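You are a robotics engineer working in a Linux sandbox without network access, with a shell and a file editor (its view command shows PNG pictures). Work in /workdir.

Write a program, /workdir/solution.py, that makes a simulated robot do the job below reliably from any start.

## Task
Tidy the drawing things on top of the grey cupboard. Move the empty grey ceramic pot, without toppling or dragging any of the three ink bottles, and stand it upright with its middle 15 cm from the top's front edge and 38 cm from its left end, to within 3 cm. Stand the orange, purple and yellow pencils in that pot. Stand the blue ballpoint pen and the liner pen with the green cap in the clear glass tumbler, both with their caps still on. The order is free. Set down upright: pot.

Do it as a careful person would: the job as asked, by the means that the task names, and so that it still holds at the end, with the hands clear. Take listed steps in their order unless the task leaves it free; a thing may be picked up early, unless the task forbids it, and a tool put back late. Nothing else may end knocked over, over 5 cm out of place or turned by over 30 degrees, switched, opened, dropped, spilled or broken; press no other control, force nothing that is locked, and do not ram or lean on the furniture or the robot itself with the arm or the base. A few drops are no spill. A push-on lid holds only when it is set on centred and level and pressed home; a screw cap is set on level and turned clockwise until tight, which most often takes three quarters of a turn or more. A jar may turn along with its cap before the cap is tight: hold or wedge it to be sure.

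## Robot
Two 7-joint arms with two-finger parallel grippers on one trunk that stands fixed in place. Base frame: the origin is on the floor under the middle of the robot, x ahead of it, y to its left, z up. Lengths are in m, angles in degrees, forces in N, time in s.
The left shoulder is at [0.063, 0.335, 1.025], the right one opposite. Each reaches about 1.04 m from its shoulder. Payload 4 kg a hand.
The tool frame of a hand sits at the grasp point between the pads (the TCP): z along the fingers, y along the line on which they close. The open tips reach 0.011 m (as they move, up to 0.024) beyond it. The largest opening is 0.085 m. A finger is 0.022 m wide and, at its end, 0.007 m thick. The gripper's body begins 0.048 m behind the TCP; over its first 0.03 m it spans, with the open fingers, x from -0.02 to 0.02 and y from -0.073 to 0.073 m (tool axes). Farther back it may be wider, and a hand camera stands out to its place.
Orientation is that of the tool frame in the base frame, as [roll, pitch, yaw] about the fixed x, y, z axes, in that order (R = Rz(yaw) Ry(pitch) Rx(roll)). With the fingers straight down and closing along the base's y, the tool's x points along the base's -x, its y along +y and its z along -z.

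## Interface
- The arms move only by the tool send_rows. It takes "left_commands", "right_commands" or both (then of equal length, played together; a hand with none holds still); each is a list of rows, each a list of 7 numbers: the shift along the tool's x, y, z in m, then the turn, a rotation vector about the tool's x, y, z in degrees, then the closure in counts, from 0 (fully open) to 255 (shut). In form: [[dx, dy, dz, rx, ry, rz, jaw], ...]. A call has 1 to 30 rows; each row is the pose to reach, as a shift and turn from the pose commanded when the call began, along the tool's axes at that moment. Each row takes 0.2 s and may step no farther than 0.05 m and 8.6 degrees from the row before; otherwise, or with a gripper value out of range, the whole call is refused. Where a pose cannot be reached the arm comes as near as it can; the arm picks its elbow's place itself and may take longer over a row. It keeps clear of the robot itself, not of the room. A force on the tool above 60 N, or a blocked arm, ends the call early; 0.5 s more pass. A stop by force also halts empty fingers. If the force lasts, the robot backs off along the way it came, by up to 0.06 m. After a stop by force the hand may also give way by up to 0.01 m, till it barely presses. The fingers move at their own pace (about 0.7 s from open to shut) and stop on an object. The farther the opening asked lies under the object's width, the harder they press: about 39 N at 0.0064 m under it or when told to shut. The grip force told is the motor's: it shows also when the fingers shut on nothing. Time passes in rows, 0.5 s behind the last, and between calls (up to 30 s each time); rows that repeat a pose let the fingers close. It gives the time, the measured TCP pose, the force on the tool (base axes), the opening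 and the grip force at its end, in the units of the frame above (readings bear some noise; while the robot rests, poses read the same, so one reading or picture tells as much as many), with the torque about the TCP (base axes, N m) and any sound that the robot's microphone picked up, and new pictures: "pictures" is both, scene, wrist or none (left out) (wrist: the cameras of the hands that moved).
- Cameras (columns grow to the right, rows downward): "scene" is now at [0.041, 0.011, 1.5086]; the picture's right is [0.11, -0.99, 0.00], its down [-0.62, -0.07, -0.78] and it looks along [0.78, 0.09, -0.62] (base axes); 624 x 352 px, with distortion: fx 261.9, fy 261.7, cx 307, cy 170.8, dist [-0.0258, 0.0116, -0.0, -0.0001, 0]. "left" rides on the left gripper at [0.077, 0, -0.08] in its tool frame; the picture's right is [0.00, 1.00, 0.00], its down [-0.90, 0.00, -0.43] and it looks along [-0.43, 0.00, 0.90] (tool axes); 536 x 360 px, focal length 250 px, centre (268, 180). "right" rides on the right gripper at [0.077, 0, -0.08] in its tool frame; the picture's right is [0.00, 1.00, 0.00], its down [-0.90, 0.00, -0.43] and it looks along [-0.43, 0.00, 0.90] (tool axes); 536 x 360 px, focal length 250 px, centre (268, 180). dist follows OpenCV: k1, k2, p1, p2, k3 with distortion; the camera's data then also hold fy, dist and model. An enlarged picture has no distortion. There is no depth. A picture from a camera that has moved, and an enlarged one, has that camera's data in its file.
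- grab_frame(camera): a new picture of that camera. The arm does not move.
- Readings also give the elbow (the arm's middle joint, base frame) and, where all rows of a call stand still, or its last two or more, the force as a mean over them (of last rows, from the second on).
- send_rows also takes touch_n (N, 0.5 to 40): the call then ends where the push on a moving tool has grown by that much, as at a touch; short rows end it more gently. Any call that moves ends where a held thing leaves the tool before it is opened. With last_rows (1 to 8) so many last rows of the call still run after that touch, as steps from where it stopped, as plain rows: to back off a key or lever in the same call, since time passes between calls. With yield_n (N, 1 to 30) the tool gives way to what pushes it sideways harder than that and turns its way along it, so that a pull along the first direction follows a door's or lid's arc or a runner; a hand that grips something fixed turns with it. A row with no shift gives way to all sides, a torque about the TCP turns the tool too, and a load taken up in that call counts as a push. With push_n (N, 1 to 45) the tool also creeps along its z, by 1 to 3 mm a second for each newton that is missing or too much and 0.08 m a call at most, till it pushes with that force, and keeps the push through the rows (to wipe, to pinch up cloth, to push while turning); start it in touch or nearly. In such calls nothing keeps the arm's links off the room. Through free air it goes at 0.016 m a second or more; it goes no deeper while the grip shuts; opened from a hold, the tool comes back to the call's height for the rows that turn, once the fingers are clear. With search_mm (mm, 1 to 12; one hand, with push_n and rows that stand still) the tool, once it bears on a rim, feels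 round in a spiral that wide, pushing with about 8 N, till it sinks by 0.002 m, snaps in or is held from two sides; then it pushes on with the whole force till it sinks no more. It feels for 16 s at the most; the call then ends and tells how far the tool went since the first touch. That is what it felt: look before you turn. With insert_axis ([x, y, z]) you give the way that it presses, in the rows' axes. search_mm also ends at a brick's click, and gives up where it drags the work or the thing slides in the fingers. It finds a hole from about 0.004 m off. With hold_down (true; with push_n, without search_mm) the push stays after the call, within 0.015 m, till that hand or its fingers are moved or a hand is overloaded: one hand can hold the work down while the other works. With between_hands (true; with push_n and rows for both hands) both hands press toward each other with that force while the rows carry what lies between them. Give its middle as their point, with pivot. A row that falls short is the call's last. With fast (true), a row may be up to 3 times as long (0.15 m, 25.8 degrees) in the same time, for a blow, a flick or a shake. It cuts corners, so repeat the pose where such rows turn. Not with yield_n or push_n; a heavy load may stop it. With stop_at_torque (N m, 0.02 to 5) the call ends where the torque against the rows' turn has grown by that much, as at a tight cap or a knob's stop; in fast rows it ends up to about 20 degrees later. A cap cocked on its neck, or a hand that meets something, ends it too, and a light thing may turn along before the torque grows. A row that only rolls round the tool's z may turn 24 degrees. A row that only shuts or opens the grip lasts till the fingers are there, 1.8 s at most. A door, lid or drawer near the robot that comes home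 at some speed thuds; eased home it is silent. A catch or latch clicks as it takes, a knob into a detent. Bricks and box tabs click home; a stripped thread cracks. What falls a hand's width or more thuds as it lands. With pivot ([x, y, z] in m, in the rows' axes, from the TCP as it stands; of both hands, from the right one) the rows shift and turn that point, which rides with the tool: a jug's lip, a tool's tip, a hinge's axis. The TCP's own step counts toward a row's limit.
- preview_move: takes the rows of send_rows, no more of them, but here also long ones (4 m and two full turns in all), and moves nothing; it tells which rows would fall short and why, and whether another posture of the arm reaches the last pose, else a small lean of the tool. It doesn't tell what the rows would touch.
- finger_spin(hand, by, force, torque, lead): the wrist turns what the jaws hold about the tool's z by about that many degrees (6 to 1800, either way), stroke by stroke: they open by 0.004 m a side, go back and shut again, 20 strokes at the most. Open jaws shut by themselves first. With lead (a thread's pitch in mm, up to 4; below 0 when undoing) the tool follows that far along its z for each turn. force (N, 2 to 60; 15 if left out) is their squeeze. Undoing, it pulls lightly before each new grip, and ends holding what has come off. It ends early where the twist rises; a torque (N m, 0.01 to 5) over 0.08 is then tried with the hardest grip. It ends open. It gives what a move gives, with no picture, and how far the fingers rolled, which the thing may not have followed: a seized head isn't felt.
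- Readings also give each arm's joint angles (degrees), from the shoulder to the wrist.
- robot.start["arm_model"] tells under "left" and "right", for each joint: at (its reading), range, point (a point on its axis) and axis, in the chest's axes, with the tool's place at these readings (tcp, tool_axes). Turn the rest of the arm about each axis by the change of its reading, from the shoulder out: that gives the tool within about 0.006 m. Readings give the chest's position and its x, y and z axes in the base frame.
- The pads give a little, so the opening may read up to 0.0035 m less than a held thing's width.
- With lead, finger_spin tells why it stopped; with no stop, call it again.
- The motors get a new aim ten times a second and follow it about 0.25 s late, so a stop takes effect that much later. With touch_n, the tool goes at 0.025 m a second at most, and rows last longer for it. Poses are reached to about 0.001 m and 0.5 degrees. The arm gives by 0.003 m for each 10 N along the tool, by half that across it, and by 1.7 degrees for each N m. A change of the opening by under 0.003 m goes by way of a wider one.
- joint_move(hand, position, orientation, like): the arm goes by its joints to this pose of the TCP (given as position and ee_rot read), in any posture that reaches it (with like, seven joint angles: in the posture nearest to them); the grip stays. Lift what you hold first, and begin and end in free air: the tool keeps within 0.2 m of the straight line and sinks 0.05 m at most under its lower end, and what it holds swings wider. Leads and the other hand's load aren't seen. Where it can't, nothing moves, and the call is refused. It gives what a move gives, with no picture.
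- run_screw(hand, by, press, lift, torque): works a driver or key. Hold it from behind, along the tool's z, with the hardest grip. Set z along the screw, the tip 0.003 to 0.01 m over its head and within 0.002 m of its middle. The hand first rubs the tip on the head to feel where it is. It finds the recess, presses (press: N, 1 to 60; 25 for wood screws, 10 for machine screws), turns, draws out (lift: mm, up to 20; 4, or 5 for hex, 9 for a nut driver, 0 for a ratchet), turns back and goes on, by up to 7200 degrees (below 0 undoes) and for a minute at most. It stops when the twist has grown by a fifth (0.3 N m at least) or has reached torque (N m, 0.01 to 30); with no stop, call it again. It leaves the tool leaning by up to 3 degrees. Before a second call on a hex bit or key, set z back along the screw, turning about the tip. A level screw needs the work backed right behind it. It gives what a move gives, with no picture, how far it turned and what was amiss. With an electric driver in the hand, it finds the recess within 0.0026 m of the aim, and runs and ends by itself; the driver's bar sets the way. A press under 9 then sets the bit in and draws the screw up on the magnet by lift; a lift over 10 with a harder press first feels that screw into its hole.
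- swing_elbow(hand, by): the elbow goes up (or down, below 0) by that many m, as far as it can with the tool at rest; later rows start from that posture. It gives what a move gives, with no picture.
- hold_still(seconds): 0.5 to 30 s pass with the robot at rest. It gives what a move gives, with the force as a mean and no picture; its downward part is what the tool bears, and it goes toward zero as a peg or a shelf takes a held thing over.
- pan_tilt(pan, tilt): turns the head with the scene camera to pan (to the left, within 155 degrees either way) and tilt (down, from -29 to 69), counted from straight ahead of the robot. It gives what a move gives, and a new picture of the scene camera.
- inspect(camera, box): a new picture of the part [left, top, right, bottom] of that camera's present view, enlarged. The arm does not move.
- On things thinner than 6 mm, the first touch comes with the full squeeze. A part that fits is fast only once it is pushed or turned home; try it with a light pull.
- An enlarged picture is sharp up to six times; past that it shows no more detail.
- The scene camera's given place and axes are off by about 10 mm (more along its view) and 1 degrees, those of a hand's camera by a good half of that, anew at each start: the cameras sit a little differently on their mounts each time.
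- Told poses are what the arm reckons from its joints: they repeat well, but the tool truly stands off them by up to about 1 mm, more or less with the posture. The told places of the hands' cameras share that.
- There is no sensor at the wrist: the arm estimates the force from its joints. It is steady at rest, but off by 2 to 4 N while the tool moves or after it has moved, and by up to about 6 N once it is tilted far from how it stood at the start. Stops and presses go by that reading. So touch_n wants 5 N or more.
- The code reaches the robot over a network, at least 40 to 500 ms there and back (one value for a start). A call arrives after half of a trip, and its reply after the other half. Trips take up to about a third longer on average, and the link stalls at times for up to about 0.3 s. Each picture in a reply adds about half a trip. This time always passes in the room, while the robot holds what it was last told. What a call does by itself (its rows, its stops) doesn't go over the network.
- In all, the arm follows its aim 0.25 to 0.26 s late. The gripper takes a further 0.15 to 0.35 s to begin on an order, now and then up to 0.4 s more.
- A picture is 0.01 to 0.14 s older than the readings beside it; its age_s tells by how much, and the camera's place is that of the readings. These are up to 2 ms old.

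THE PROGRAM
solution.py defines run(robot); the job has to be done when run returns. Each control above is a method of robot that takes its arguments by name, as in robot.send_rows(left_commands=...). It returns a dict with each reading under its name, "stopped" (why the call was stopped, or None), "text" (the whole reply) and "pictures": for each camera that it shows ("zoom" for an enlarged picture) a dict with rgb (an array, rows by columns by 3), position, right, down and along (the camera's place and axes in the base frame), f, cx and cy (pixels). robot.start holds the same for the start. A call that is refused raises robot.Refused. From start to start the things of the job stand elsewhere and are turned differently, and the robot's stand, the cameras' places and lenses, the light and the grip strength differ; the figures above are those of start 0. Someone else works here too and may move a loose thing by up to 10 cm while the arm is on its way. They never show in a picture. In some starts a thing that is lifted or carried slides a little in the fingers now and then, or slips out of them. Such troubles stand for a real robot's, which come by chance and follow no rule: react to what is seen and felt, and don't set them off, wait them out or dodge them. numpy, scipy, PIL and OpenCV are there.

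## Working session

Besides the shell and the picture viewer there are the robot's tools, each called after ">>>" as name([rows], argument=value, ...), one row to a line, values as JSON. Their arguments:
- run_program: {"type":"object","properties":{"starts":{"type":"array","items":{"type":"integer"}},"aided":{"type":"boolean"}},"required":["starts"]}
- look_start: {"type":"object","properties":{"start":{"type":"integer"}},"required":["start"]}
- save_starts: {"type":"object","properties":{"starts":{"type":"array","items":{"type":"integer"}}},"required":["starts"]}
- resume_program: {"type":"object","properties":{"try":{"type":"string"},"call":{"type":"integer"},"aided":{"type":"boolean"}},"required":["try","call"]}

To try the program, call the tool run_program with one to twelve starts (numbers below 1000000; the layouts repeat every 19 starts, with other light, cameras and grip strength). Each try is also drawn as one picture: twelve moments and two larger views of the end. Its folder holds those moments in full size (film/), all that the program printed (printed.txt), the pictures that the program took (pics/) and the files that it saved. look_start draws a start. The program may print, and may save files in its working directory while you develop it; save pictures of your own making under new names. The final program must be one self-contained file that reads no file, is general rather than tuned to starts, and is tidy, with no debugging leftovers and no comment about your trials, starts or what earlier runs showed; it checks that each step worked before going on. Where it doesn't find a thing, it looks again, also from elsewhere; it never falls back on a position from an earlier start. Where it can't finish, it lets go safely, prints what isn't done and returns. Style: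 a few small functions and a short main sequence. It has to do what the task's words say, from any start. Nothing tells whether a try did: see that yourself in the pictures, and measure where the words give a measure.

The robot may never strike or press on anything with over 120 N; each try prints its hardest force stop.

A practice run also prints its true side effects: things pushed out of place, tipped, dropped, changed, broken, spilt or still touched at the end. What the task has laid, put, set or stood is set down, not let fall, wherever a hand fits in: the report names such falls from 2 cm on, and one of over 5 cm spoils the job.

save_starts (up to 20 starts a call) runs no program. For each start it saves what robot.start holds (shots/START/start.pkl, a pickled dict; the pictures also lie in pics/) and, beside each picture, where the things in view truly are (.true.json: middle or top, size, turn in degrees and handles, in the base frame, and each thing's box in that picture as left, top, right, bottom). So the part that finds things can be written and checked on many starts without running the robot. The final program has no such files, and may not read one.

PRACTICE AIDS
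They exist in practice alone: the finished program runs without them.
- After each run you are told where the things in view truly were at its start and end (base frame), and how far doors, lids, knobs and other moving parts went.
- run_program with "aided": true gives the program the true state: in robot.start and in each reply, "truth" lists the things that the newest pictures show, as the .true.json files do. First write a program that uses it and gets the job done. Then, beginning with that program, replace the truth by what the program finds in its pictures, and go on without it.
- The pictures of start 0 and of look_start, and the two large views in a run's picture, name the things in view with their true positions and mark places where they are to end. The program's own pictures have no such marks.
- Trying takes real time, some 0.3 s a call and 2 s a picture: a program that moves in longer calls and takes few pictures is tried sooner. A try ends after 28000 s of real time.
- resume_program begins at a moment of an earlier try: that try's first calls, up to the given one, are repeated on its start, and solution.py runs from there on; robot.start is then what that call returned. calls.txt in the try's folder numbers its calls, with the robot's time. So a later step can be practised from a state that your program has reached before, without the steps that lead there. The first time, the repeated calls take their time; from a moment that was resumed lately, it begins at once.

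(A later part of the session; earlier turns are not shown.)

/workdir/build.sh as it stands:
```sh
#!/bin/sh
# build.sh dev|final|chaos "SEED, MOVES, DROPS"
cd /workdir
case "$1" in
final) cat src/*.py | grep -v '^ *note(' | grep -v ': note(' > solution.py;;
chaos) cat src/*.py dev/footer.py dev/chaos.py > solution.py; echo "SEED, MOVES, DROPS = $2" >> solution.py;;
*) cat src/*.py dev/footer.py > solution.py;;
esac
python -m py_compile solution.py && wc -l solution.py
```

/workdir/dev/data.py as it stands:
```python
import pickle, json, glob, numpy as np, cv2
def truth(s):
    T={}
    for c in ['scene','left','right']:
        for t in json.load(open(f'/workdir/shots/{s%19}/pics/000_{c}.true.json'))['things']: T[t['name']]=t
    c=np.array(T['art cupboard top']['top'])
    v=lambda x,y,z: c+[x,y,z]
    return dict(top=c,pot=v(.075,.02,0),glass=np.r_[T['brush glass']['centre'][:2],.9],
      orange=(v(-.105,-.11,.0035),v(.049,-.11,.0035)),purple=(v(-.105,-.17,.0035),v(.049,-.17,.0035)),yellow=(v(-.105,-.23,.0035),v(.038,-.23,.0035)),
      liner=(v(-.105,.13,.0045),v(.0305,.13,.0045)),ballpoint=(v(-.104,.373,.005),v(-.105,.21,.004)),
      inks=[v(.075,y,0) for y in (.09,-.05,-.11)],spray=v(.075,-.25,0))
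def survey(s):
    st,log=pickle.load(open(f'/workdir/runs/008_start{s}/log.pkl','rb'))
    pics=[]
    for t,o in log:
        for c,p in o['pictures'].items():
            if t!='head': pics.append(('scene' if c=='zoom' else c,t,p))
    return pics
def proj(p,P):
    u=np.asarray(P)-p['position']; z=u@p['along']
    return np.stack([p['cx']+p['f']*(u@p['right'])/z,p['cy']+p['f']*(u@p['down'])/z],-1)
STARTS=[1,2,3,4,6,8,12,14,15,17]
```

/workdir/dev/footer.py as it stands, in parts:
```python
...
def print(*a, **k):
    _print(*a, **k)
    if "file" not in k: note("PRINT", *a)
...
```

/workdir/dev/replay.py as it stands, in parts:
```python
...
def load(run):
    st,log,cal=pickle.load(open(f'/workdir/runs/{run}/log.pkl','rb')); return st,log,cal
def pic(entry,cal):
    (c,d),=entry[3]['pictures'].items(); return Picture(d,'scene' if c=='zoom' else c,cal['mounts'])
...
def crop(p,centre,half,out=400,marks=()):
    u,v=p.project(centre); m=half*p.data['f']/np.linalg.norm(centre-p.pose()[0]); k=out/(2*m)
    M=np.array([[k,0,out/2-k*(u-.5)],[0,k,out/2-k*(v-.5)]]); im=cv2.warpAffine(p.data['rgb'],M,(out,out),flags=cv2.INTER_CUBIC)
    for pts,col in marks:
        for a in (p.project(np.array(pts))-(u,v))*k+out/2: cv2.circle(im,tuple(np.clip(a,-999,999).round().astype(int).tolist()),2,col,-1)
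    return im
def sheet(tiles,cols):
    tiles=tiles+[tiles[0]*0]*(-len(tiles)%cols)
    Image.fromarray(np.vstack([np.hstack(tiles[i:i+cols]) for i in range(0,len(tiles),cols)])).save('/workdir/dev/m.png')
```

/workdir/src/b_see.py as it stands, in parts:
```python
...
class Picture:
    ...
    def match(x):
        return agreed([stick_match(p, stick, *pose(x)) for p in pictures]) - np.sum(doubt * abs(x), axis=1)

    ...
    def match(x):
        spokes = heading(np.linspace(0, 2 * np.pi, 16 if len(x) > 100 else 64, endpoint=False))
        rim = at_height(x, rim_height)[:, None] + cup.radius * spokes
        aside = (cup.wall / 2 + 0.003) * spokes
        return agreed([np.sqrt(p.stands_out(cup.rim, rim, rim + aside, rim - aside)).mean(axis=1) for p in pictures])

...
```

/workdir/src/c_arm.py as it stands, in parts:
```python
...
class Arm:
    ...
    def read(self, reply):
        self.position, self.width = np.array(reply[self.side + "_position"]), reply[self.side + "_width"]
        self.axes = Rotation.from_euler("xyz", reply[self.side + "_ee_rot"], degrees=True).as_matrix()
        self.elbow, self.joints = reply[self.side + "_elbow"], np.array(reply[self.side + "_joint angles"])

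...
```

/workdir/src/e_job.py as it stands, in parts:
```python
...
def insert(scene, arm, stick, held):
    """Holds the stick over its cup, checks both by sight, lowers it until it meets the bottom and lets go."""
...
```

>>> run_program(starts=[23,25,26,28,29,33,34,41])

```text
start 23: the program ran to its end; ended at 709 s after 405 calls; force stops 0; side effects: none; picture: runs/014_start23/film.png
truly, at the start (base frame, m): pen pot middle [0.83, 0.02, 0.945], turned 180.0 degrees; art cupboard top top [0.755, 0.0, 0.9], turned -90.0 degrees; coloured pencil middle [0.727, -0.11, 0.903], turned -90.0 degrees; coloured pencil middle [0.727, -0.17, 0.903], turned -90.0 degrees; coloured pencil middle [0.721, -0.23, 0.903], turned -90.0 degrees; liner pen middle [0.714, 0.13, 0.904], turned -90.0 degrees; brush glass middle [0.946, 0.016, 0.946], turned 179.0 degrees; ballpoint pen middle [0.65, 0.283, 0.904], turned -90.0 degrees; red ink bottle middle [0.83, 0.09, 0.93], turned 180.0 degrees; blue ink bottle middle [0.83, -0.05, 0.93], turned 180.0 degrees; brown ink bottle middle [0.83, -0.11, 0.93], turned 180.0 degrees
truly, at the end (base frame, m): pen pot middle [0.675, -0.002, 0.945], turned 178.0 degrees; art cupboard top top [0.755, 0.0, 0.9], turned -90.0 degrees; coloured pencil middle [0.69, 0.016, 0.979], turned 144.0 degrees; coloured pencil middle [0.651, -0.001, 0.98], turned -156.0 degrees; coloured pencil middle [0.681, -0.024, 0.974], turned 142.0 degrees; liner pen middle [0.946, -0.013, 0.982], turned 38.0 degrees; brush glass middle [0.946, 0.016, 0.946], turned 179.0 degrees; ballpoint pen middle [0.946, 0.03, 0.97], turned 134.0 degrees; red ink bottle middle [0.83, 0.09, 0.93], turned 180.0 degrees; blue ink bottle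 middle [0.83, -0.05, 0.93], turned 180.0 degrees; brown ink bottle middle [0.83, -0.11, 0.93], turned 180.0 degrees; ink bottle cap middle [0.65, -0.6, 0.937], turned -90.0 degrees; black ink bottle middle [0.65, -0.6, 0.91], turned -90.0 degrees; spray bottle trigger middle [0.83, -0.214, 1.125], turned to -0.0 degrees (shut 0.0, open 20.0); spray bottle middle [0.83, -0.25, 1.035], turned -90.0 degrees
truly, parts that move: spray bottle trigger turns from 0 (shut) to 20 (open) degrees: -0 at the start, -0 to -0 on the way, -0 at the end
Setback: the pot has been moved
Not done: nothing

start 25: the program ran to its end; ended at 735 s after 389 calls; force stops 0; side effects: none; picture: runs/014_start25/film.png
truly, at the start (base frame, m): pen pot middle [0.83, -0.03, 0.945], turned 180.0 degrees; art cupboard top top [0.755, -0.05, 0.9], turned -90.0 degrees; coloured pencil middle [0.727, -0.16, 0.903], turned -90.0 degrees; coloured pencil middle [0.727, -0.22, 0.903], turned -90.0 degrees; coloured pencil middle [0.721, -0.28, 0.903], turned -90.0 degrees; liner pen middle [0.714, 0.08, 0.904], turned -90.0 degrees; brush glass middle [0.926, 0.23, 0.946], turned -120.0 degrees; ballpoint pen middle [0.65, 0.233, 0.904], turned -90.0 degrees; red ink bottle middle [0.83, 0.04, 0.93], turned 180.0 degrees; blue ink bottle middle [0.83, -0.1, 0.93], turned 180.0 degrees; brown ink bottle middle [0.83, -0.16, 0.93], turned 180.0 degrees; pen cap middle [0.651, 0.304, 0.905], turned -90.0 degrees
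truly, at the end (base frame, m): pen pot middle [0.676, -0.051, 0.945], turned 178.0 degrees; art cupboard top top [0.755, -0.05, 0.9], turned -90.0 degrees; coloured pencil middle [0.691, -0.032, 0.979], turned 162.0 degrees; coloured pencil middle [0.652, -0.047, 0.98], turned 127.0 degrees; coloured pencil middle [0.67, -0.073, 0.974], turned 134.0 degrees; liner pen middle [0.948, 0.21, 0.982], turned 52.0 degrees; brush glass middle [0.926, 0.23, 0.946], turned -120.0 degrees; ballpoint pen middle [0.924, 0.216, 0.969], turned 99.0 degrees; red ink bottle middle [0.83, 0.04, 0.93], turned 180.0 degrees; blue ink bottle middle [0.83, -0.1, 0.93], turned 180.0 degrees; brown ink bottle middle [0.83, -0.16, 0.93], turned 180.0 degrees; spray bottle trigger middle [0.83, -0.264, 1.125], turned to -0.0 degrees (shut 0.0, open 20.0); ink bottle cap middle [0.65, -0.65, 0.937], turned -90.0 degrees; black ink bottle middle [0.65, -0.65, 0.91], turned -90.0 degrees; spray bottle middle [0.83, -0.3, 1.035], turned -90.0 degrees
truly, parts that move: spray bottle trigger turns from 0 (shut) to 20 (open) degrees: -0 at the start, -0 to -0 on the way, -0 at the end
Setback: the pot has been moved
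Not done: nothing

start 26: the program ran to its end; ended at 746 s after 397 calls; force stops 0; side effects: none; picture: runs/014_start26/film.png
truly, at the start (base frame, m): pen pot middle [0.78, 0.02, 0.945], turned 180.0 degrees; art cupboard top top [0.705, 0.0, 0.9], turned -90.0 degrees; coloured pencil middle [0.677, -0.11, 0.903], turned -90.0 degrees; coloured pencil middle [0.677, -0.17, 0.903], turned -90.0 degrees; coloured pencil middle [0.671, -0.23, 0.903], turned -90.0 degrees; liner pen middle [0.664, 0.13, 0.904], turned -90.0 degrees; brush glass middle [0.89, 0.297, 0.946], turned 85.0 degrees; ballpoint pen middle [0.6, 0.283, 0.904], turned -90.0 degrees; red ink bottle middle [0.78, 0.09, 0.93], turned 180.0 degrees; blue ink bottle middle [0.78, -0.05, 0.93], turned 180.0 degrees; brown ink bottle middle [0.78, -0.11, 0.93], turned 180.0 degrees; pen cap middle [0.601, 0.354, 0.905], turned -90.0 degrees; spray bottle trigger middle [0.78, -0.214, 1.125], turned to -0.0 degrees (shut 0.0, open 20.0)
truly, at the end (base frame, m): pen pot middle [0.624, -0.004, 0.945], turned 178.0 degrees; art cupboard top top [0.705, 0.0, 0.9], turned -90.0 degrees; coloured pencil middle [0.639, 0.013, 0.978], turned -29.0 degrees; coloured pencil middle [0.599, -0.002, 0.98], turned 140.0 degrees; coloured pencil middle [0.629, -0.026, 0.974], turned 143.0 degrees; liner pen middle [0.9, 0.269, 0.982], turned 57.0 degrees; brush glass middle [0.89, 0.297, 0.946], turned 85.0 degrees; ballpoint pen middle [0.888, 0.311, 0.97], turned 148.0 degrees; red ink bottle middle [0.78, 0.09, 0.93], turned 180.0 degrees; blue ink bottle middle [0.78, -0.05, 0.93], turned 180.0 degrees; brown ink bottle middle [0.78, -0.11, 0.93], turned 180.0 degrees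; ink bottle cap middle [0.6, -0.6, 0.937], turned -90.0 degrees; spray bottle trigger middle [0.78, -0.214, 1.125], turned to -0.0 degrees (shut 0.0, open 20.0); black ink bottle middle [0.6, -0.6, 0.91], turned -90.0 degrees; spray bottle middle [0.78, -0.25, 1.035], turned -90.0 degrees; pen cap middle [0.865, 0.349, 1.026], turned 148.0 degrees
truly, parts that move: spray bottle trigger turns from 0 (shut) to 20 (open) degrees: -0 at the start, -0 to -0 on the way, -0 at the end
Setback: the pot has been moved
Not done: nothing

start 28: the program ran to its end; ended at 639 s after 309 calls; force stops 0; side effects: none; picture: runs/014_start28/film.png
truly, at the start (base frame, m): pen pot middle [0.78, 0.07, 0.945], turned 180.0 degrees; art cupboard top top [0.705, 0.05, 0.9], turned -90.0 degrees; coloured pencil middle [0.677, -0.06, 0.903], turned -90.0 degrees; coloured pencil middle [0.677, -0.12, 0.903], turned -90.0 degrees; coloured pencil middle [0.671, -0.18, 0.903], turned -90.0 degrees; liner pen middle [0.664, 0.18, 0.904], turned -90.0 degrees; brush glass middle [0.786, 0.258, 0.946], turned -22.0 degrees; ballpoint pen middle [0.6, 0.333, 0.904], turned -90.0 degrees; red ink bottle middle [0.78, 0.14, 0.93], turned 180.0 degrees; blue ink bottle middle [0.78, 0.0, 0.93], turned 180.0 degrees; brown ink bottle middle [0.78, -0.06, 0.93], turned 180.0 degrees; pen cap middle [0.601, 0.404, 0.905], turned -90.0 degrees; spray bottle trigger middle [0.78, -0.164, 1.125], turned to -0.0 degrees (shut 0.0, open 20.0); pen cap middle [0.717, 0.18, 0.904], turned -90.0 degrees
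truly, at the end (base frame, m): pen pot middle [0.623, 0.046, 0.945], turned 179.0 degrees; art cupboard top top [0.705, 0.05, 0.9], turned -90.0 degrees; coloured pencil middle [0.637, 0.065, 0.979], turned 150.0 degrees; coloured pencil middle [0.618, 0.022, 0.98], turned 147.0 degrees; coloured pencil middle [0.606, 0.062, 0.974], turned 105.0 degrees; liner pen middle [0.81, 0.241, 0.982], turned 56.0 degrees; brush glass middle [0.786, 0.258, 0.946], turned -22.0 degrees; ballpoint pen middle [0.785, 0.275, 0.971], turned 124.0 degrees; red ink bottle middle [0.78, 0.14, 0.93], turned 180.0 degrees; blue ink bottle middle [0.78, 0.0, 0.93], turned 180.0 degrees; brown ink bottle middle [0.78, -0.06, 0.93], turned 180.0 degrees; ink bottle cap middle [0.6, -0.55, 0.937], turned -90.0 degrees; pen cap middle [0.754, 0.305, 1.028], turned 124.0 degrees; black ink bottle middle [0.6, -0.55, 0.91], turned -90.0 degrees; spray bottle trigger middle [0.78, -0.164, 1.125], turned to -0.0 degrees (shut 0.0, open 20.0); spray bottle middle [0.78, -0.2, 1.035], turned -90.0 degrees
truly, parts that move: spray bottle trigger turns from 0 (shut) to 20 (open) degrees: -0 at the start, -0 to -0 on the way, -0 at the end
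Setback: the pot has been moved
Not done: nothing

start 29: the program ran to its end; ended at 858 s after 478 calls; force stops 0; side effects: none; picture: runs/014_start29/film.png
truly, at the start (base frame, m): pen pot middle [0.83, 0.02, 0.945], turned 180.0 degrees; art cupboard top top [0.755, 0.0, 0.9], turned -90.0 degrees; coloured pencil middle [0.727, -0.11, 0.903], turned -90.0 degrees; coloured pencil middle [0.727, -0.17, 0.903], turned -90.0 degrees; coloured pencil middle [0.721, -0.23, 0.903], turned -90.0 degrees; liner pen middle [0.714, 0.13, 0.904], turned -90.0 degrees; brush glass middle [0.811, 0.213, 0.946], turned 34.0 degrees; ballpoint pen middle [0.65, 0.283, 0.904], turned -90.0 degrees; red ink bottle middle [0.83, 0.09, 0.93], turned 180.0 degrees; blue ink bottle middle [0.83, -0.05, 0.93], turned 180.0 degrees; brown ink bottle middle [0.83, -0.11, 0.93], turned 180.0 degrees
truly, at the end (base frame, m): pen pot middle [0.676, -0.005, 0.945], turned 179.0 degrees; art cupboard top top [0.755, 0.0, 0.9], turned -90.0 degrees; coloured pencil middle [0.699, -0.01, 0.979], turned 165.0 degrees; coloured pencil middle [0.653, 0.001, 0.98], turned 156.0 degrees; coloured pencil middle [0.69, 0.013, 0.974], turned 137.0 degrees; liner pen middle [0.833, 0.193, 0.982], turned 53.0 degrees; brush glass middle [0.811, 0.213, 0.946], turned 34.0 degrees; ballpoint pen middle [0.822, 0.22, 0.969], turned 161.0 degrees; red ink bottle middle [0.83, 0.09, 0.93], turned 180.0 degrees; blue ink bottle middle [0.83, -0.05, 0.93], turned 180.0 degrees; brown ink bottle middle [0.83, -0.11, 0.93], turned 180.0 degrees; ink bottle cap middle [0.65, -0.6, 0.937], turned -90.0 degrees; black ink bottle middle [0.65, -0.6, 0.91], turned -90.0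 degrees; spray bottle trigger middle [0.83, -0.214, 1.125], turned to -0.0 degrees (shut 0.0, open 20.0); spray bottle middle [0.83, -0.25, 1.035], turned -90.0 degrees; pen cap middle [0.859, 0.245, 1.025], turned 161.0 degrees
truly, parts that move: spray bottle trigger turns from 0 (shut) to 20 (open) degrees: -0 at the start, -0 to -0 on the way, -0 at the end
Setback: the pot has been moved
Setback: no hand can get to the pot
Setback: no hand can get to the pot
Not done: nothing

start 33: the program ran to its end; ended at 563 s after 495 calls; force stops 0; side effects: none; picture: runs/014_start33/film.png
truly, at the start (base frame, m): pen pot middle [0.83, 0.02, 0.945], turned 180.0 degrees; art cupboard top top [0.755, 0.0, 0.9], turned -90.0 degrees; coloured pencil middle [0.727, -0.11, 0.903], turned -90.0 degrees; coloured pencil middle [0.727, -0.17, 0.903], turned -90.0 degrees; coloured pencil middle [0.721, -0.23, 0.903], turned -90.0 degrees; liner pen middle [0.714, 0.13, 0.904], turned -90.0 degrees; brush glass middle [0.762, 0.244, 0.946], turned 140.0 degrees; ballpoint pen middle [0.65, 0.283, 0.904], turned -90.0 degrees; red ink bottle middle [0.83, 0.09, 0.93], turned 180.0 degrees; blue ink bottle middle [0.83, -0.05, 0.93], turned 180.0 degrees; brown ink bottle middle [0.83, -0.11, 0.93], turned 180.0 degrees
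truly, at the end (base frame, m): pen pot middle [0.677, 0.0, 0.945], turned 179.0 degrees; art cupboard top top [0.755, 0.0, 0.9], turned -90.0 degrees; coloured pencil middle [0.7, -0.005, 0.979], turned 172.0 degrees; coloured pencil middle [0.693, 0.019, 0.98], turned 142.0 degrees; coloured pencil middle [0.657, 0.012, 0.975], turned 141.0 degrees; liner pen middle [0.785, 0.225, 0.982], turned 57.0 degrees; brush glass middle [0.762, 0.244, 0.946], turned 140.0 degrees; ballpoint pen middle [0.773, 0.251, 0.969], turned 150.0 degrees; red ink bottle middle [0.83, 0.09, 0.93], turned 180.0 degrees; blue ink bottle middle [0.83, -0.05, 0.93], turned 180.0 degrees; brown ink bottle middle [0.83, -0.11, 0.93], turned 180.0 degrees; ink bottle cap middle [0.65, -0.6, 0.937], turned -90.0 degrees; black ink bottle middle [0.65, -0.6, 0.91], turned -90.0 degrees; pen cap middle [0.809, 0.278, 1.025], turned 150.0 degrees; spray bottle trigger middle [0.83, -0.214, 1.125], turned to -0.0 degrees (shut 0.0, open 20.0); spray bottle middle [0.83, -0.25, 1.035], turned -90.0 degrees
truly, parts that move: spray bottle trigger turns from 0 (shut) to 20 (open) degrees: -0 at the start, -0 to -0 on the way, -0 at the end
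Setback: no hand can take hold of the orange pencil
Setback: the pot has been moved
Setback: no hand can take hold of the orange pencil
Not done: nothing

start 34: the program ran to its end; ended at 596 s after 308 calls; force stops 0; side effects: none; picture: runs/014_start34/film.png
truly, at the start (base frame, m): pen pot middle [0.78, -0.03, 0.945], turned 180.0 degrees; art cupboard top top [0.705, -0.05, 0.9], turned -90.0 degrees; coloured pencil middle [0.677, -0.16, 0.903], turned -90.0 degrees; coloured pencil middle [0.677, -0.22, 0.903], turned -90.0 degrees; coloured pencil middle [0.671, -0.28, 0.903], turned -90.0 degrees; liner pen middle [0.664, 0.08, 0.904], turned -90.0 degrees; brush glass middle [0.838, 0.148, 0.946], turned 92.0 degrees; ballpoint pen middle [0.6, 0.233, 0.904], turned -90.0 degrees; red ink bottle middle [0.78, 0.04, 0.93], turned 180.0 degrees; blue ink bottle middle [0.78, -0.1, 0.93], turned 180.0 degrees; brown ink bottle middle [0.78, -0.16, 0.93], turned 180.0 degrees; spray bottle trigger middle [0.78, -0.264, 1.125], turned to -0.0 degrees (shut 0.0, open 20.0); pen cap middle [0.601, 0.304, 0.905], turned -90.0 degrees; spray bottle middle [0.78, -0.3, 1.035], turned -90.0 degrees
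truly, at the end (base frame, m): pen pot middle [0.623, -0.054, 0.945], turned 179.0 degrees; art cupboard top top [0.705, -0.05, 0.9], turned -90.0 degrees; coloured pencil middle [0.638, -0.036, 0.979], turned 138.0 degrees; coloured pencil middle [0.628, -0.077, 0.98], turned 125.0 degrees; coloured pencil middle [0.601, -0.048, 0.974], turned 51.0 degrees; liner pen middle [0.858, 0.127, 0.982], turned 47.0 degrees; brush glass middle [0.838, 0.148, 0.946], turned 92.0 degrees; ballpoint pen middle [0.849, 0.154, 0.969], turned 153.0 degrees; red ink bottle middle [0.78, 0.04, 0.93], turned 180.0 degrees; blue ink bottle middle [0.78, -0.1, 0.93], turned 180.0 degrees; brown ink bottle middle [0.78, -0.16, 0.93], turned 180.0 degrees; spray bottle trigger middle [0.78, -0.264, 1.125], turned to -0.0 degrees (shut 0.0, open 20.0); ink bottle cap middle [0.6, -0.65, 0.937], turned -90.0 degrees; spray bottle middle [0.78, -0.3, 1.035], turned -90.0 degrees; black ink bottle middle [0.6, -0.65, 0.91], turned -90.0 degrees
truly, parts that move: spray bottle trigger turns from 0 (shut) to 20 (open) degrees: -0 at the start, -0 to -0 on the way, -0 at the end
Setback: the pot has been moved
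Not done: nothing

start 41: the program ran to its end; ended at 726 s after 400 calls; force stops 0; side effects: none; picture: runs/014_start41/film.png
truly, at the start (base frame, m): pen pot middle [0.78, 0.02, 0.945], turned -180.0 degrees; art cupboard top top [0.705, 0.0, 0.9], turned -90.0 degrees; coloured pencil middle [0.677, -0.11, 0.903], turned -90.0 degrees; coloured pencil middle [0.677, -0.17, 0.903], turned -90.0 degrees; coloured pencil middle [0.672, -0.23, 0.903], turned -90.0 degrees; liner pen middle [0.664, 0.13, 0.904], turned -90.0 degrees; brush glass middle [0.891, 0.073, 0.946], turned -54.0 degrees; ballpoint pen middle [0.6, 0.283, 0.904], turned -90.0 degrees; red ink bottle middle [0.78, 0.09, 0.93], turned 180.0 degrees; blue ink bottle middle [0.78, -0.05, 0.93], turned 180.0 degrees; brown ink bottle middle [0.78, -0.11, 0.93], turned 180.0 degrees; pen cap middle [0.601, 0.355, 0.905], turned -90.0 degrees; spray bottle trigger middle [0.78, -0.213, 1.125], turned to -0.0 degrees (shut 0.0, open 20.0)
truly, at the end (base frame, m): pen pot middle [0.625, -0.004, 0.945], turned 176.0 degrees; art cupboard top top [0.705, 0.0, 0.9], turned -90.0 degrees; coloured pencil middle [0.639, 0.015, 0.979], turned 146.0 degrees; coloured pencil middle [0.6, 0.0, 0.98], turned 134.0 degrees; coloured pencil middle [0.619, -0.026, 0.974], turned -132.0 degrees; liner pen middle [0.895, 0.044, 0.982], turned 66.0 degrees; brush glass middle [0.891, 0.073, 0.946], turned -54.0 degrees; ballpoint pen middle [0.891, 0.087, 0.97], turned 130.0 degrees; red ink bottle middle [0.78, 0.09, 0.93], turned 180.0 degrees; blue ink bottle middle [0.78, -0.05, 0.93], turned 180.0 degrees; brown ink bottle middle [0.78, -0.11, 0.93], turned 180.0 degrees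; ink bottle cap middle [0.6, -0.6, 0.937], turned -90.0 degrees; spray bottle trigger middle [0.78, -0.213, 1.125], turned to -0.0 degrees (shut 0.0, open 20.0); black ink bottle middle [0.6, -0.6, 0.91], turned -90.0 degrees; spray bottle middle [0.78, -0.25, 1.035], turned -90.0 degrees
truly, parts that move: spray bottle trigger turns from 0 (shut) to 20 (open) degrees: -0 at the start, -0 to -0 on the way, -0 at the end
Laying the orange pencil aside to make room for the pot.
Not done: nothing
```

```bash
cd /workdir && ./build.sh chaos "1, False, 28"
```

```text
1025 solution.py
```

>>> run_program(starts=[23,26,29,34,39,41])

```text
start 23: the program ran to its end; ended at 1512 s after 1187 calls; force stops 0; side effects: blue pen on the floor; blue pen/cap on the floor; picture: runs/015_start23/film.png
truly, at the start (base frame, m): pen pot middle [0.83, 0.02, 0.945], turned 180.0 degrees; art cupboard top top [0.755, 0.0, 0.9], turned -90.0 degrees; coloured pencil middle [0.727, -0.11, 0.903], turned -90.0 degrees; coloured pencil middle [0.727, -0.17, 0.903], turned -90.0 degrees; coloured pencil middle [0.721, -0.23, 0.903], turned -90.0 degrees; liner pen middle [0.714, 0.13, 0.904], turned -90.0 degrees; brush glass middle [0.946, 0.016, 0.946], turned 179.0 degrees; ballpoint pen middle [0.65, 0.283, 0.904], turned -90.0 degrees; red ink bottle middle [0.83, 0.09, 0.93], turned 180.0 degrees; blue ink bottle middle [0.83, -0.05, 0.93], turned 180.0 degrees; brown ink bottle middle [0.83, -0.11, 0.93], turned 180.0 degrees
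truly, at the end (base frame, m): pen pot middle [0.676, -0.002, 0.945], turned 179.0 degrees; art cupboard top top [0.755, 0.0, 0.9], turned -90.0 degrees; coloured pencil middle [0.665, 0.019, 0.98], turned 175.0 degrees; coloured pencil middle [0.691, 0.017, 0.979], turned 146.0 degrees; coloured pencil middle [0.691, -0.018, 0.974], turned 147.0 degrees; liner pen middle [0.853, 0.037, 0.905], turned 152.0 degrees; brush glass middle [0.946, 0.016, 0.946], turned 179.0 degrees; ballpoint pen middle [0.445, 0.509, 0.005], turned 127.0 degrees; red ink bottle middle [0.83, 0.09, 0.93], turned 180.0 degrees; blue ink bottle middle [0.83, -0.05, 0.93], turned 180.0 degrees; brown ink bottle middle [0.83, -0.11, 0.93], turned 180.0 degrees; ink bottle cap middle [0.65, -0.6, 0.937], turned -90.0 degrees; black ink bottle middle [0.65, -0.6, 0.91], turned -90.0 degrees; spray bottle trigger middle [0.83, -0.214, 1.125], turned to -0.0 degrees (shut 0.0, open 20.0); spray bottle middle [0.83, -0.25, 1.035], turned -90.0 degrees
truly, parts that move: spray bottle trigger turns from 0 (shut) to 20 (open) degrees: -0 at the start, -0 to -0 on the way, -0 at the end
Setback: what the hand held has slipped out
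Setback: what the hand held has slipped out
Setback: what the hand held has slipped out
Setback: what the hand held has slipped out
Setback: no hand can take hold of the liner pen
Setback: the ballpoint pen or its holder is not to be seen
Setback: no hand can take hold of the liner pen
Setback: the ballpoint pen or its holder is not to be seen
Setback: no hand can take hold of the liner pen
Setback: the ballpoint pen or its holder is not to be seen
Setback: no hand can take hold of the liner pen
Setback: the ballpoint pen or its holder is not to be seen
Setback: no hand can take hold of the liner pen
Setback: the ballpoint pen or its holder is not to be seen
Not done: liner pen, ballpoint pen

start 26: the program ran to its end; ended at 487 s after 276 calls; force stops 0; side effects: none; picture: runs/015_start26/film.png
truly, at the start (base frame, m): pen pot middle [0.78, 0.02, 0.945], turned 180.0 degrees; art cupboard top top [0.705, 0.0, 0.9], turned -90.0 degrees; coloured pencil middle [0.677, -0.11, 0.903], turned -90.0 degrees; coloured pencil middle [0.677, -0.17, 0.903], turned -90.0 degrees; coloured pencil middle [0.671, -0.23, 0.903], turned -90.0 degrees; liner pen middle [0.664, 0.13, 0.904], turned -90.0 degrees; brush glass middle [0.89, 0.297, 0.946], turned 85.0 degrees; ballpoint pen middle [0.6, 0.283, 0.904], turned -90.0 degrees; red ink bottle middle [0.78, 0.09, 0.93], turned 180.0 degrees; blue ink bottle middle [0.78, -0.05, 0.93], turned 180.0 degrees; brown ink bottle middle [0.78, -0.11, 0.93], turned 180.0 degrees; pen cap middle [0.601, 0.354, 0.905], turned -90.0 degrees; spray bottle trigger middle [0.78, -0.214, 1.125], turned to -0.0 degrees (shut 0.0, open 20.0)
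truly, at the end (base frame, m): pen pot middle [0.618, -0.003, 0.945], turned 179.0 degrees; art cupboard top top [0.705, 0.0, 0.9], turned -90.0 degrees; coloured pencil middle [0.633, 0.016, 0.979], turned 144.0 degrees; coloured pencil middle [0.594, 0.002, 0.98], turned 81.0 degrees; coloured pencil middle [0.624, -0.025, 0.974], turned 144.0 degrees; liner pen middle [0.915, 0.28, 0.983], turned 57.0 degrees; brush glass middle [0.89, 0.297, 0.946], turned 85.0 degrees; ballpoint pen middle [0.886, 0.262, 1.001], turned -169.0 degrees; red ink bottle middle [0.78, 0.09, 0.93], turned 180.0 degrees; blue ink bottle middle [0.78, -0.05, 0.93], turned 180.0 degrees; brown ink bottle middle [0.78, -0.11, 0.93], turned 180.0 degrees; ink bottle cap middle [0.6, -0.6, 0.937], turned -90.0 degrees; spray bottle trigger middle [0.78, -0.214, 1.125], turned to -0.0 degrees (shut 0.0, open 20.0); black ink bottle middle [0.6, -0.6, 0.91], turned -90.0 degrees; spray bottle middle [0.78, -0.25, 1.035], turned -90.0 degrees
truly, parts that move: spray bottle trigger turns from 0 (shut) to 20 (open) degrees: -0 at the start, -0 to -0 on the way, -0 at the end
Setback: the liner pen slipped out of the fingers
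Setback: what the hand held has slipped out
Setback: what the hand held has slipped out
Setback: what the hand held has slipped out
Not done: nothing

start 29: the program ran to its end; ended at 473 s after 275 calls; force stops 0; side effects: none; picture: runs/015_start29/film.png
truly, at the start (base frame, m): pen pot middle [0.83, 0.02, 0.945], turned 180.0 degrees; art cupboard top top [0.755, 0.0, 0.9], turned -90.0 degrees; coloured pencil middle [0.727, -0.11, 0.903], turned -90.0 degrees; coloured pencil middle [0.727, -0.17, 0.903], turned -90.0 degrees; coloured pencil middle [0.721, -0.23, 0.903], turned -90.0 degrees; liner pen middle [0.714, 0.13, 0.904], turned -90.0 degrees; brush glass middle [0.811, 0.213, 0.946], turned 34.0 degrees; ballpoint pen middle [0.65, 0.283, 0.904], turned -90.0 degrees; red ink bottle middle [0.83, 0.09, 0.93], turned 180.0 degrees; blue ink bottle middle [0.83, -0.05, 0.93], turned 180.0 degrees; brown ink bottle middle [0.83, -0.11, 0.93], turned 180.0 degrees
truly, at the end (base frame, m): pen pot middle [0.675, -0.006, 0.945], turned 179.0 degrees; art cupboard top top [0.755, 0.0, 0.9], turned -90.0 degrees; coloured pencil middle [0.697, 0.002, 0.978], turned -9.0 degrees; coloured pencil middle [0.658, 0.011, 0.98], turned 99.0 degrees; coloured pencil middle [0.657, -0.02, 0.975], turned 127.0 degrees; liner pen middle [0.832, 0.193, 0.981], turned 64.0 degrees; brush glass middle [0.811, 0.213, 0.946], turned 34.0 degrees; ballpoint pen middle [0.812, 0.229, 0.97], turned 131.0 degrees; red ink bottle middle [0.83, 0.09, 0.93], turned 180.0 degrees; blue ink bottle middle [0.83, -0.05, 0.93], turned 180.0 degrees; brown ink bottle middle [0.83, -0.11, 0.93], turned 180.0 degrees; ink bottle cap middle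 [0.65, -0.6, 0.937], turned -90.0 degrees; pen cap middle [0.788, 0.265, 1.028], turned 131.0 degrees; black ink bottle middle [0.65, -0.6, 0.91], turned -90.0 degrees; spray bottle trigger middle [0.83, -0.214, 1.125], turned to -0.0 degrees (shut 0.0, open 20.0); spray bottle middle [0.83, -0.25, 1.035], turned -90.0 degrees
truly, parts that move: spray bottle trigger turns from 0 (shut) to 20 (open) degrees: -0 at the start, -0 to -0 on the way, -0 at the end
Setback: what the hand held has slipped out
Setback: what the hand held has slipped out
Not done: nothing

start 34: the program ran to its end; ended at 456 s after 229 calls; force stops 0; side effects: none; picture: runs/015_start34/film.png
truly, at the start (base frame, m): pen pot middle [0.78, -0.03, 0.945], turned 180.0 degrees; art cupboard top top [0.705, -0.05, 0.9], turned -90.0 degrees; coloured pencil middle [0.677, -0.16, 0.903], turned -90.0 degrees; coloured pencil middle [0.677, -0.22, 0.903], turned -90.0 degrees; coloured pencil middle [0.671, -0.28, 0.903], turned -90.0 degrees; liner pen middle [0.664, 0.08, 0.904], turned -90.0 degrees; brush glass middle [0.838, 0.148, 0.946], turned 92.0 degrees; ballpoint pen middle [0.6, 0.233, 0.904], turned -90.0 degrees; red ink bottle middle [0.78, 0.04, 0.93], turned 180.0 degrees; blue ink bottle middle [0.78, -0.1, 0.93], turned 180.0 degrees; brown ink bottle middle [0.78, -0.16, 0.93], turned 180.0 degrees; spray bottle trigger middle [0.78, -0.264, 1.125], turned to -0.0 degrees (shut 0.0, open 20.0); pen cap middle [0.601, 0.304, 0.905], turned -90.0 degrees; spray bottle middle [0.78, -0.3, 1.035], turned -90.0 degrees
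truly, at the end (base frame, m): pen pot middle [0.624, -0.056, 0.945], turned 179.0 degrees; art cupboard top top [0.705, -0.05, 0.9], turned -90.0 degrees; coloured pencil middle [0.639, -0.037, 0.98], turned 138.0 degrees; coloured pencil middle [0.6, -0.051, 0.98], turned 135.0 degrees; coloured pencil middle [0.628, -0.078, 0.974], turned 147.0 degrees; liner pen middle [0.859, 0.127, 0.983], turned 48.0 degrees; brush glass middle [0.838, 0.148, 0.946], turned 92.0 degrees; ballpoint pen middle [0.827, 0.115, 1.001], turned -86.0 degrees; red ink bottle middle [0.78, 0.04, 0.93], turned 180.0 degrees; blue ink bottle middle [0.78, -0.1, 0.93], turned 180.0 degrees; brown ink bottle middle [0.78, -0.16, 0.93], turned 180.0 degrees; spray bottle trigger middle [0.78, -0.264, 1.125], turned to -0.0 degrees (shut 0.0, open 20.0); ink bottle cap middle [0.6, -0.65, 0.937], turned -90.0 degrees; spray bottle middle [0.78, -0.3, 1.035], turned -90.0 degrees; black ink bottle middle [0.6, -0.65, 0.91], turned -90.0 degrees
truly, parts that move: spray bottle trigger turns from 0 (shut) to 20 (open) degrees: -0 at the start, -0 to -0 on the way, -0 at the end
Setback: what the hand held has slipped out
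Setback: what the hand held has slipped out
Not done: nothing

start 39: the program ran to its end; ended at 451 s after 250 calls; force stops 0; side effects: none; picture: runs/015_start39/film.png
truly, at the start (base frame, m): pen pot middle [0.83, 0.07, 0.945], turned 180.0 degrees; art cupboard top top [0.755, 0.05, 0.9], turned -90.0 degrees; coloured pencil middle [0.727, -0.06, 0.903], turned -90.0 degrees; coloured pencil middle [0.727, -0.12, 0.903], turned -90.0 degrees; coloured pencil middle [0.721, -0.18, 0.903], turned -90.0 degrees; liner pen middle [0.714, 0.18, 0.904], turned -90.0 degrees; brush glass middle [0.772, 0.3, 0.946], turned -153.0 degrees; ballpoint pen middle [0.65, 0.333, 0.904], turned -90.0 degrees; red ink bottle middle [0.83, 0.14, 0.93], turned 180.0 degrees; blue ink bottle middle [0.83, 0.0, 0.93], turned 180.0 degrees; brown ink bottle middle [0.83, -0.06, 0.93], turned 180.0 degrees
truly, at the end (base frame, m): pen pot middle [0.677, 0.046, 0.945], turned 179.0 degrees; art cupboard top top [0.755, 0.05, 0.9], turned -90.0 degrees; coloured pencil middle [0.692, 0.065, 0.98], turned 177.0 degrees; coloured pencil middle [0.682, 0.033, 0.972], turned 20.0 degrees; coloured pencil middle [0.656, 0.036, 0.974], turned 174.0 degrees; liner pen middle [0.796, 0.284, 0.982], turned 28.0 degrees; brush glass middle [0.772, 0.3, 0.946], turned -153.0 degrees; ballpoint pen middle [0.751, 0.272, 1.002], turned 149.0 degrees; red ink bottle middle [0.83, 0.14, 0.93], turned 180.0 degrees; blue ink bottle middle [0.83, 0.0, 0.93], turned 180.0 degrees; brown ink bottle middle [0.83, -0.06, 0.93], turned 180.0 degrees; ink bottle cap middle [0.65, -0.55, 0.937], turned -90.0 degrees; black ink bottle middle [0.65, -0.55, 0.91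], turned -90.0 degrees; spray bottle trigger middle [0.83, -0.164, 1.125], turned to -0.0 degrees (shut 0.0, open 20.0); spray bottle middle [0.83, -0.2, 1.035], turned -90.0 degrees
truly, parts that move: spray bottle trigger turns from 0 (shut) to 20 (open) degrees: -0 at the start, -0 to -0 on the way, -0 at the end
Setback: what the hand held has slipped out
Setback: the purple pencil slipped out of the fingers
Setback: what the hand held has slipped out
Not done: nothing

start 41: the program ran to its end; ended at 614 s after 669 calls; force stops 0; side effects: none; picture: runs/015_start41/film.png
truly, at the start (base frame, m): pen pot middle [0.78, 0.02, 0.945], turned -180.0 degrees; art cupboard top top [0.705, 0.0, 0.9], turned -90.0 degrees; coloured pencil middle [0.677, -0.11, 0.903], turned -90.0 degrees; coloured pencil middle [0.677, -0.17, 0.903], turned -90.0 degrees; coloured pencil middle [0.672, -0.23, 0.903], turned -90.0 degrees; liner pen middle [0.664, 0.13, 0.904], turned -90.0 degrees; brush glass middle [0.891, 0.073, 0.946], turned -54.0 degrees; ballpoint pen middle [0.6, 0.283, 0.904], turned -90.0 degrees; red ink bottle middle [0.78, 0.09, 0.93], turned 180.0 degrees; blue ink bottle middle [0.78, -0.05, 0.93], turned 180.0 degrees; brown ink bottle middle [0.78, -0.11, 0.93], turned 180.0 degrees; pen cap middle [0.601, 0.355, 0.905], turned -90.0 degrees; spray bottle trigger middle [0.78, -0.213, 1.125], turned to -0.0 degrees (shut 0.0, open 20.0)
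truly, at the end (base frame, m): pen pot middle [0.625, -0.003, 0.945], turned 179.0 degrees; art cupboard top top [0.705, 0.0, 0.9], turned -90.0 degrees; coloured pencil middle [0.641, 0.016, 0.98], turned 175.0 degrees; coloured pencil middle [0.627, -0.026, 0.979], turned 163.0 degrees; coloured pencil middle [0.607, 0.011, 0.975], turned 153.0 degrees; liner pen middle [0.851, 0.149, 0.905], turned -30.0 degrees; brush glass middle [0.891, 0.073, 0.946], turned -54.0 degrees; ballpoint pen middle [0.898, 0.061, 0.969], turned 139.0 degrees; red ink bottle middle [0.78, 0.09, 0.93], turned -180.0 degrees; blue ink bottle middle [0.78, -0.05, 0.93], turned 180.0 degrees; brown ink bottle middle [0.78, -0.11, 0.93], turned 180.0 degrees; ink bottle cap middle [0.6, -0.6, 0.937], turned -90.0 degrees; spray bottle trigger middle [0.78, -0.213, 1.125], turned to -0.0 degrees (shut 0.0, open 20.0); black ink bottle middle [0.6, -0.6, 0.91], turned -90.0 degrees; spray bottle middle [0.78, -0.25, 1.035], turned -90.0 degrees
truly, parts that move: spray bottle trigger turns from 0 (shut) to 20 (open) degrees: -0 at the start, -0 to -0 on the way, -0 at the end
Setback: what the hand held has slipped out
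Setback: what the hand held has slipped out
Setback: what the hand held has slipped out
Setback: what the hand held has slipped out
Setback: the glass tumbler is not where it was
Setback: no hand can get to the glass tumbler
Setback: no hand can take hold of the liner pen
Setback: no hand can take hold of the liner pen
Setback: no hand can take hold of the liner pen
Not done: liner pen
```

```bash
cd /workdir && grep -E 'PRINT|DROP|pinch|refind glass|\] held|lowered' runs/015_start41/notes.txt | cut -c1-130 | tail -22; echo; grep -E 'PRINT|DROP|pinch|\] held|lowered' runs/015_start34/notes.txt | cut -c1-130 | tail -8; grep 'ballpoint' runs/015_start34/notes.txt | tail -3; python - <<'EOF'
exec(open('/workdir/dev/replay.py').read())
tiles=[]
for run,c in (('015_start34',(0.838,0.148,0.98)),('015_start39',(0.772,0.3,0.98)),('015_start41',(0.85,0.11,0.94))):
    st,log,cal=load(run); P=[e for e in log if e[0] in('grab_frame','inspect')][-3:]
    tiles+=[crop(pic(e,cal),np.array(c),0.12,330) for e in (P[0],P[2])]
sheet([tiles[i] for i in (0,2,4,1,3,5)],3)
EOF
```

```text
[162] DROP [ 0.507 -0.187  0.995] [-0.891  0.437 -0.124]
[164] PRINT Setback: what the hand held has slipped out
[175] pinch left 0.084 False 5
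[188] refind glass tumbler [0.89  0.072 0.994] 0.191
[212] PRINT Setback: the glass tumbler is not where it was
[224] pinch right 0.03 True 12
[237] held 0.645 [ 0.001 -0.    -0.   ] [-0.001  0.    -0.002]
[242] lowered [-0.     0.    -0.002]
[267] pinch left 0.03 True 5
[281] held 0.644 [ 0.002 -0.     0.002] [-0.002  0.    -0.033]
[286] lowered [ 0.001 -0.001 -0.004]
[298] pinch right 0.03 True 5
[311] held 0.642 [ 0.001 -0.    -0.   ] [-0.003 -0.    -0.05 ]
[316] lowered [ 0.     0.    -0.003]
[336] pinch left 0.084 False 5
[349] refind glass tumbler [0.89  0.073 0.994] 0.444
[349] held 0.385 [ 0.004  0.    -0.001] [-0. -0. -0.]
[366] PRINT Setback: no hand can get to the glass tumbler
[468] PRINT Setback: no hand can take hold of the liner pen
[567] PRINT Setback: no hand can take hold of the liner pen
[666] PRINT Setback: no hand can take hold of the liner pen
[669] PRINT Not done: liner pen

[155] lowered [-0.  0.  0.]
[168] pinch right 0.03 True 5
[183] held 0.646 [ 0.006  0.    -0.001] [-0.003  0.    -0.042]
[188] lowered [-0.     0.001  0.001]
[202] pinch left 0.133 False 5
[215] held 0.553 [ 0.007  0.    -0.004] [ 0.002 -0.     0.027]
[220] lowered [ 0. -0.  0.]
[229] PRINT Not done: nothing
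[198] ballpoint pen lying 0.536 (array([0.876, 0.232, 0.908]), array([-0.994, -0.112,  0.   ]))
[229] ballpoint pen lying 0.161 (array([ 0.801, -0.119,  0.908]), array([-0.329,  0.944,  0.   ]))
[229] ballpoint pen standing 0.454 (array([0.833, 0.134, 0.914]), array([-0.073, -0.225,  0.972]))
```

View /workdir/dev/m.png

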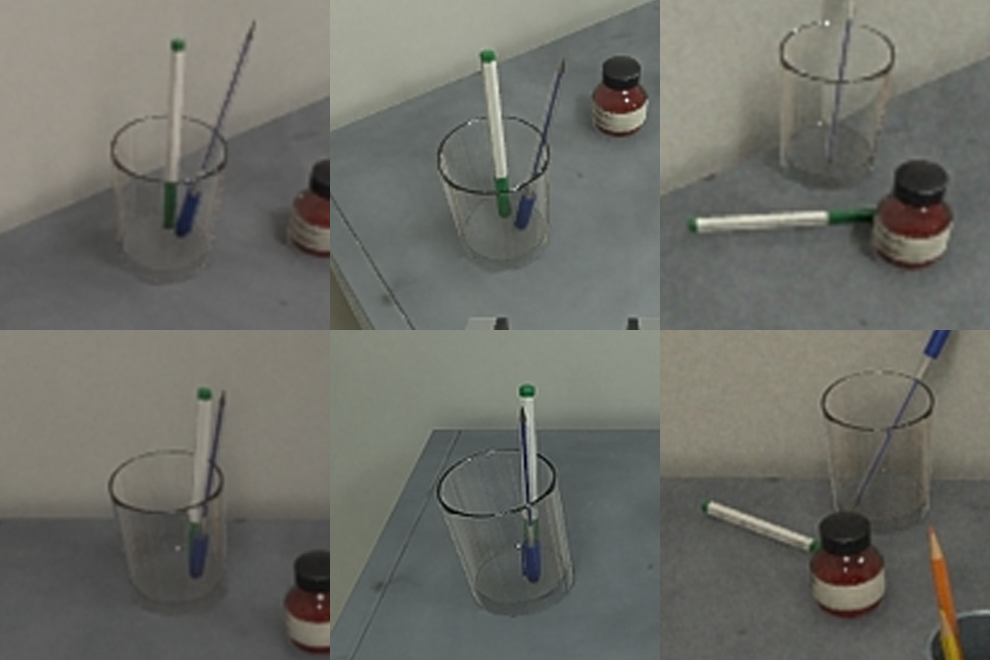

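```bash
cd /workdir && cat > dev/t_troubles.py <<'EOF'
import re,glob,sys,numpy as np
sys.path.insert(0,'/workdir/dev')
from data import truth
key={'liner pen':'liner','ballpoint pen':'ballpoint'}
arr=lambda s:np.array([float(x) for x in re.split(r'[ ,]+',s.strip())])
for f in sorted(sum((glob.glob(f'runs/{p}_*/notes.txt') for p in sys.argv[1:]),[])):
    T=truth(int(re.search(r'start(\d+)',f)[1])%19); seen=set(); out=[]
    for l in open(f):
        m=re.match(r'\[(\d+)\] (.*) lying ([\d.]+) \(array\(\[(.*?)\]\)',l)
        if m and float(m[3])>0.45:
            d=arr(m[4])-T[key.get(m[2],m[2].split()[0])][0]
            if np.linalg.norm(d[:2])>0.009 and m[2] not in seen: seen.add(m[2]); out.append(f'[{m[1]}] {m[2]} off {d[:2].round(3)}')
        m=re.match(r'\[(\d+)\] held ([\d.]+) \[(.*?)\] \[(.*?)\]',l)
        if m and (np.linalg.norm(arr(m[3]))>0.008 or np.linalg.norm(arr(m[4]))>0.07 or float(m[2])<0.2): out.append(l.strip())
        m=re.match(r'\[(\d+)\] lowered \[(.*?)\]',l)
        if m and abs(arr(m[2])[2])>0.005: out.append(l.strip())
        if 'PRINT Setback' in l or 'thud' in l or 'left the tool' in l: out.append(l[:6]+l.strip()[-70:])
    if out: print(f.split('/')[1],*out,sep='\n   ')
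EOF
python dev/t_troubles.py 011 013
```

```text
011_start23
   [129] [129] PRINT Setback: the fingers did not close on the orange pencil
011_start26
   [125] [125] PRINT Setback: the fingers did not close on the orange pencil
   [133] orange pencil off [ 0.001 -0.013]
011_start27
   [131] held 0.599 [ 0.017 -0.    -0.005] [-0.006 -0.    -0.011]
011_start28
   [68] held 0.406 [-0.002 -0.    -0.008] [0.001 0.    0.012]
   [134] held 0.589 [ 0.018  0.    -0.005] [-0.  0.  0.]
011_start30
   [44] P[44] PRINT Setback: the left hand was stopped on its way
   [192] lowered [-0.001  0.002 -0.006]
   [194] [194] PRINT Setback: the right hand was stopped on its way
011_start31
   [125] [125] PRINT Setback: the fingers did not close on the orange pencil
   [207] held thing left the tool; the commanded pose is now the measured one']
   [207] [207] PRINT Setback: the right hand was stopped on its way
013_start32
   [69] held 0.466 [ 0.008 -0.    -0.001] [-0.001 -0.    -0.015]
   [131] held 0.536 [ 0.006  0.    -0.006] [0.002 0.    0.02 ]
013_start33
   [193] held 0.653 [0.003 0.    0.004] [-0.004 -0.    -0.077]
013_start37
   [129] held 0.604 [ 0.007 -0.    -0.005] [ 0. -0.  0.]
013_start38
   [190] held 0.54 [-0.002  0.    -0.014] [ 0.003 -0.     0.032]
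013_start43
   [130] held 0.633 [ 0.008 -0.    -0.002] [ 0. -0.  0.]
```

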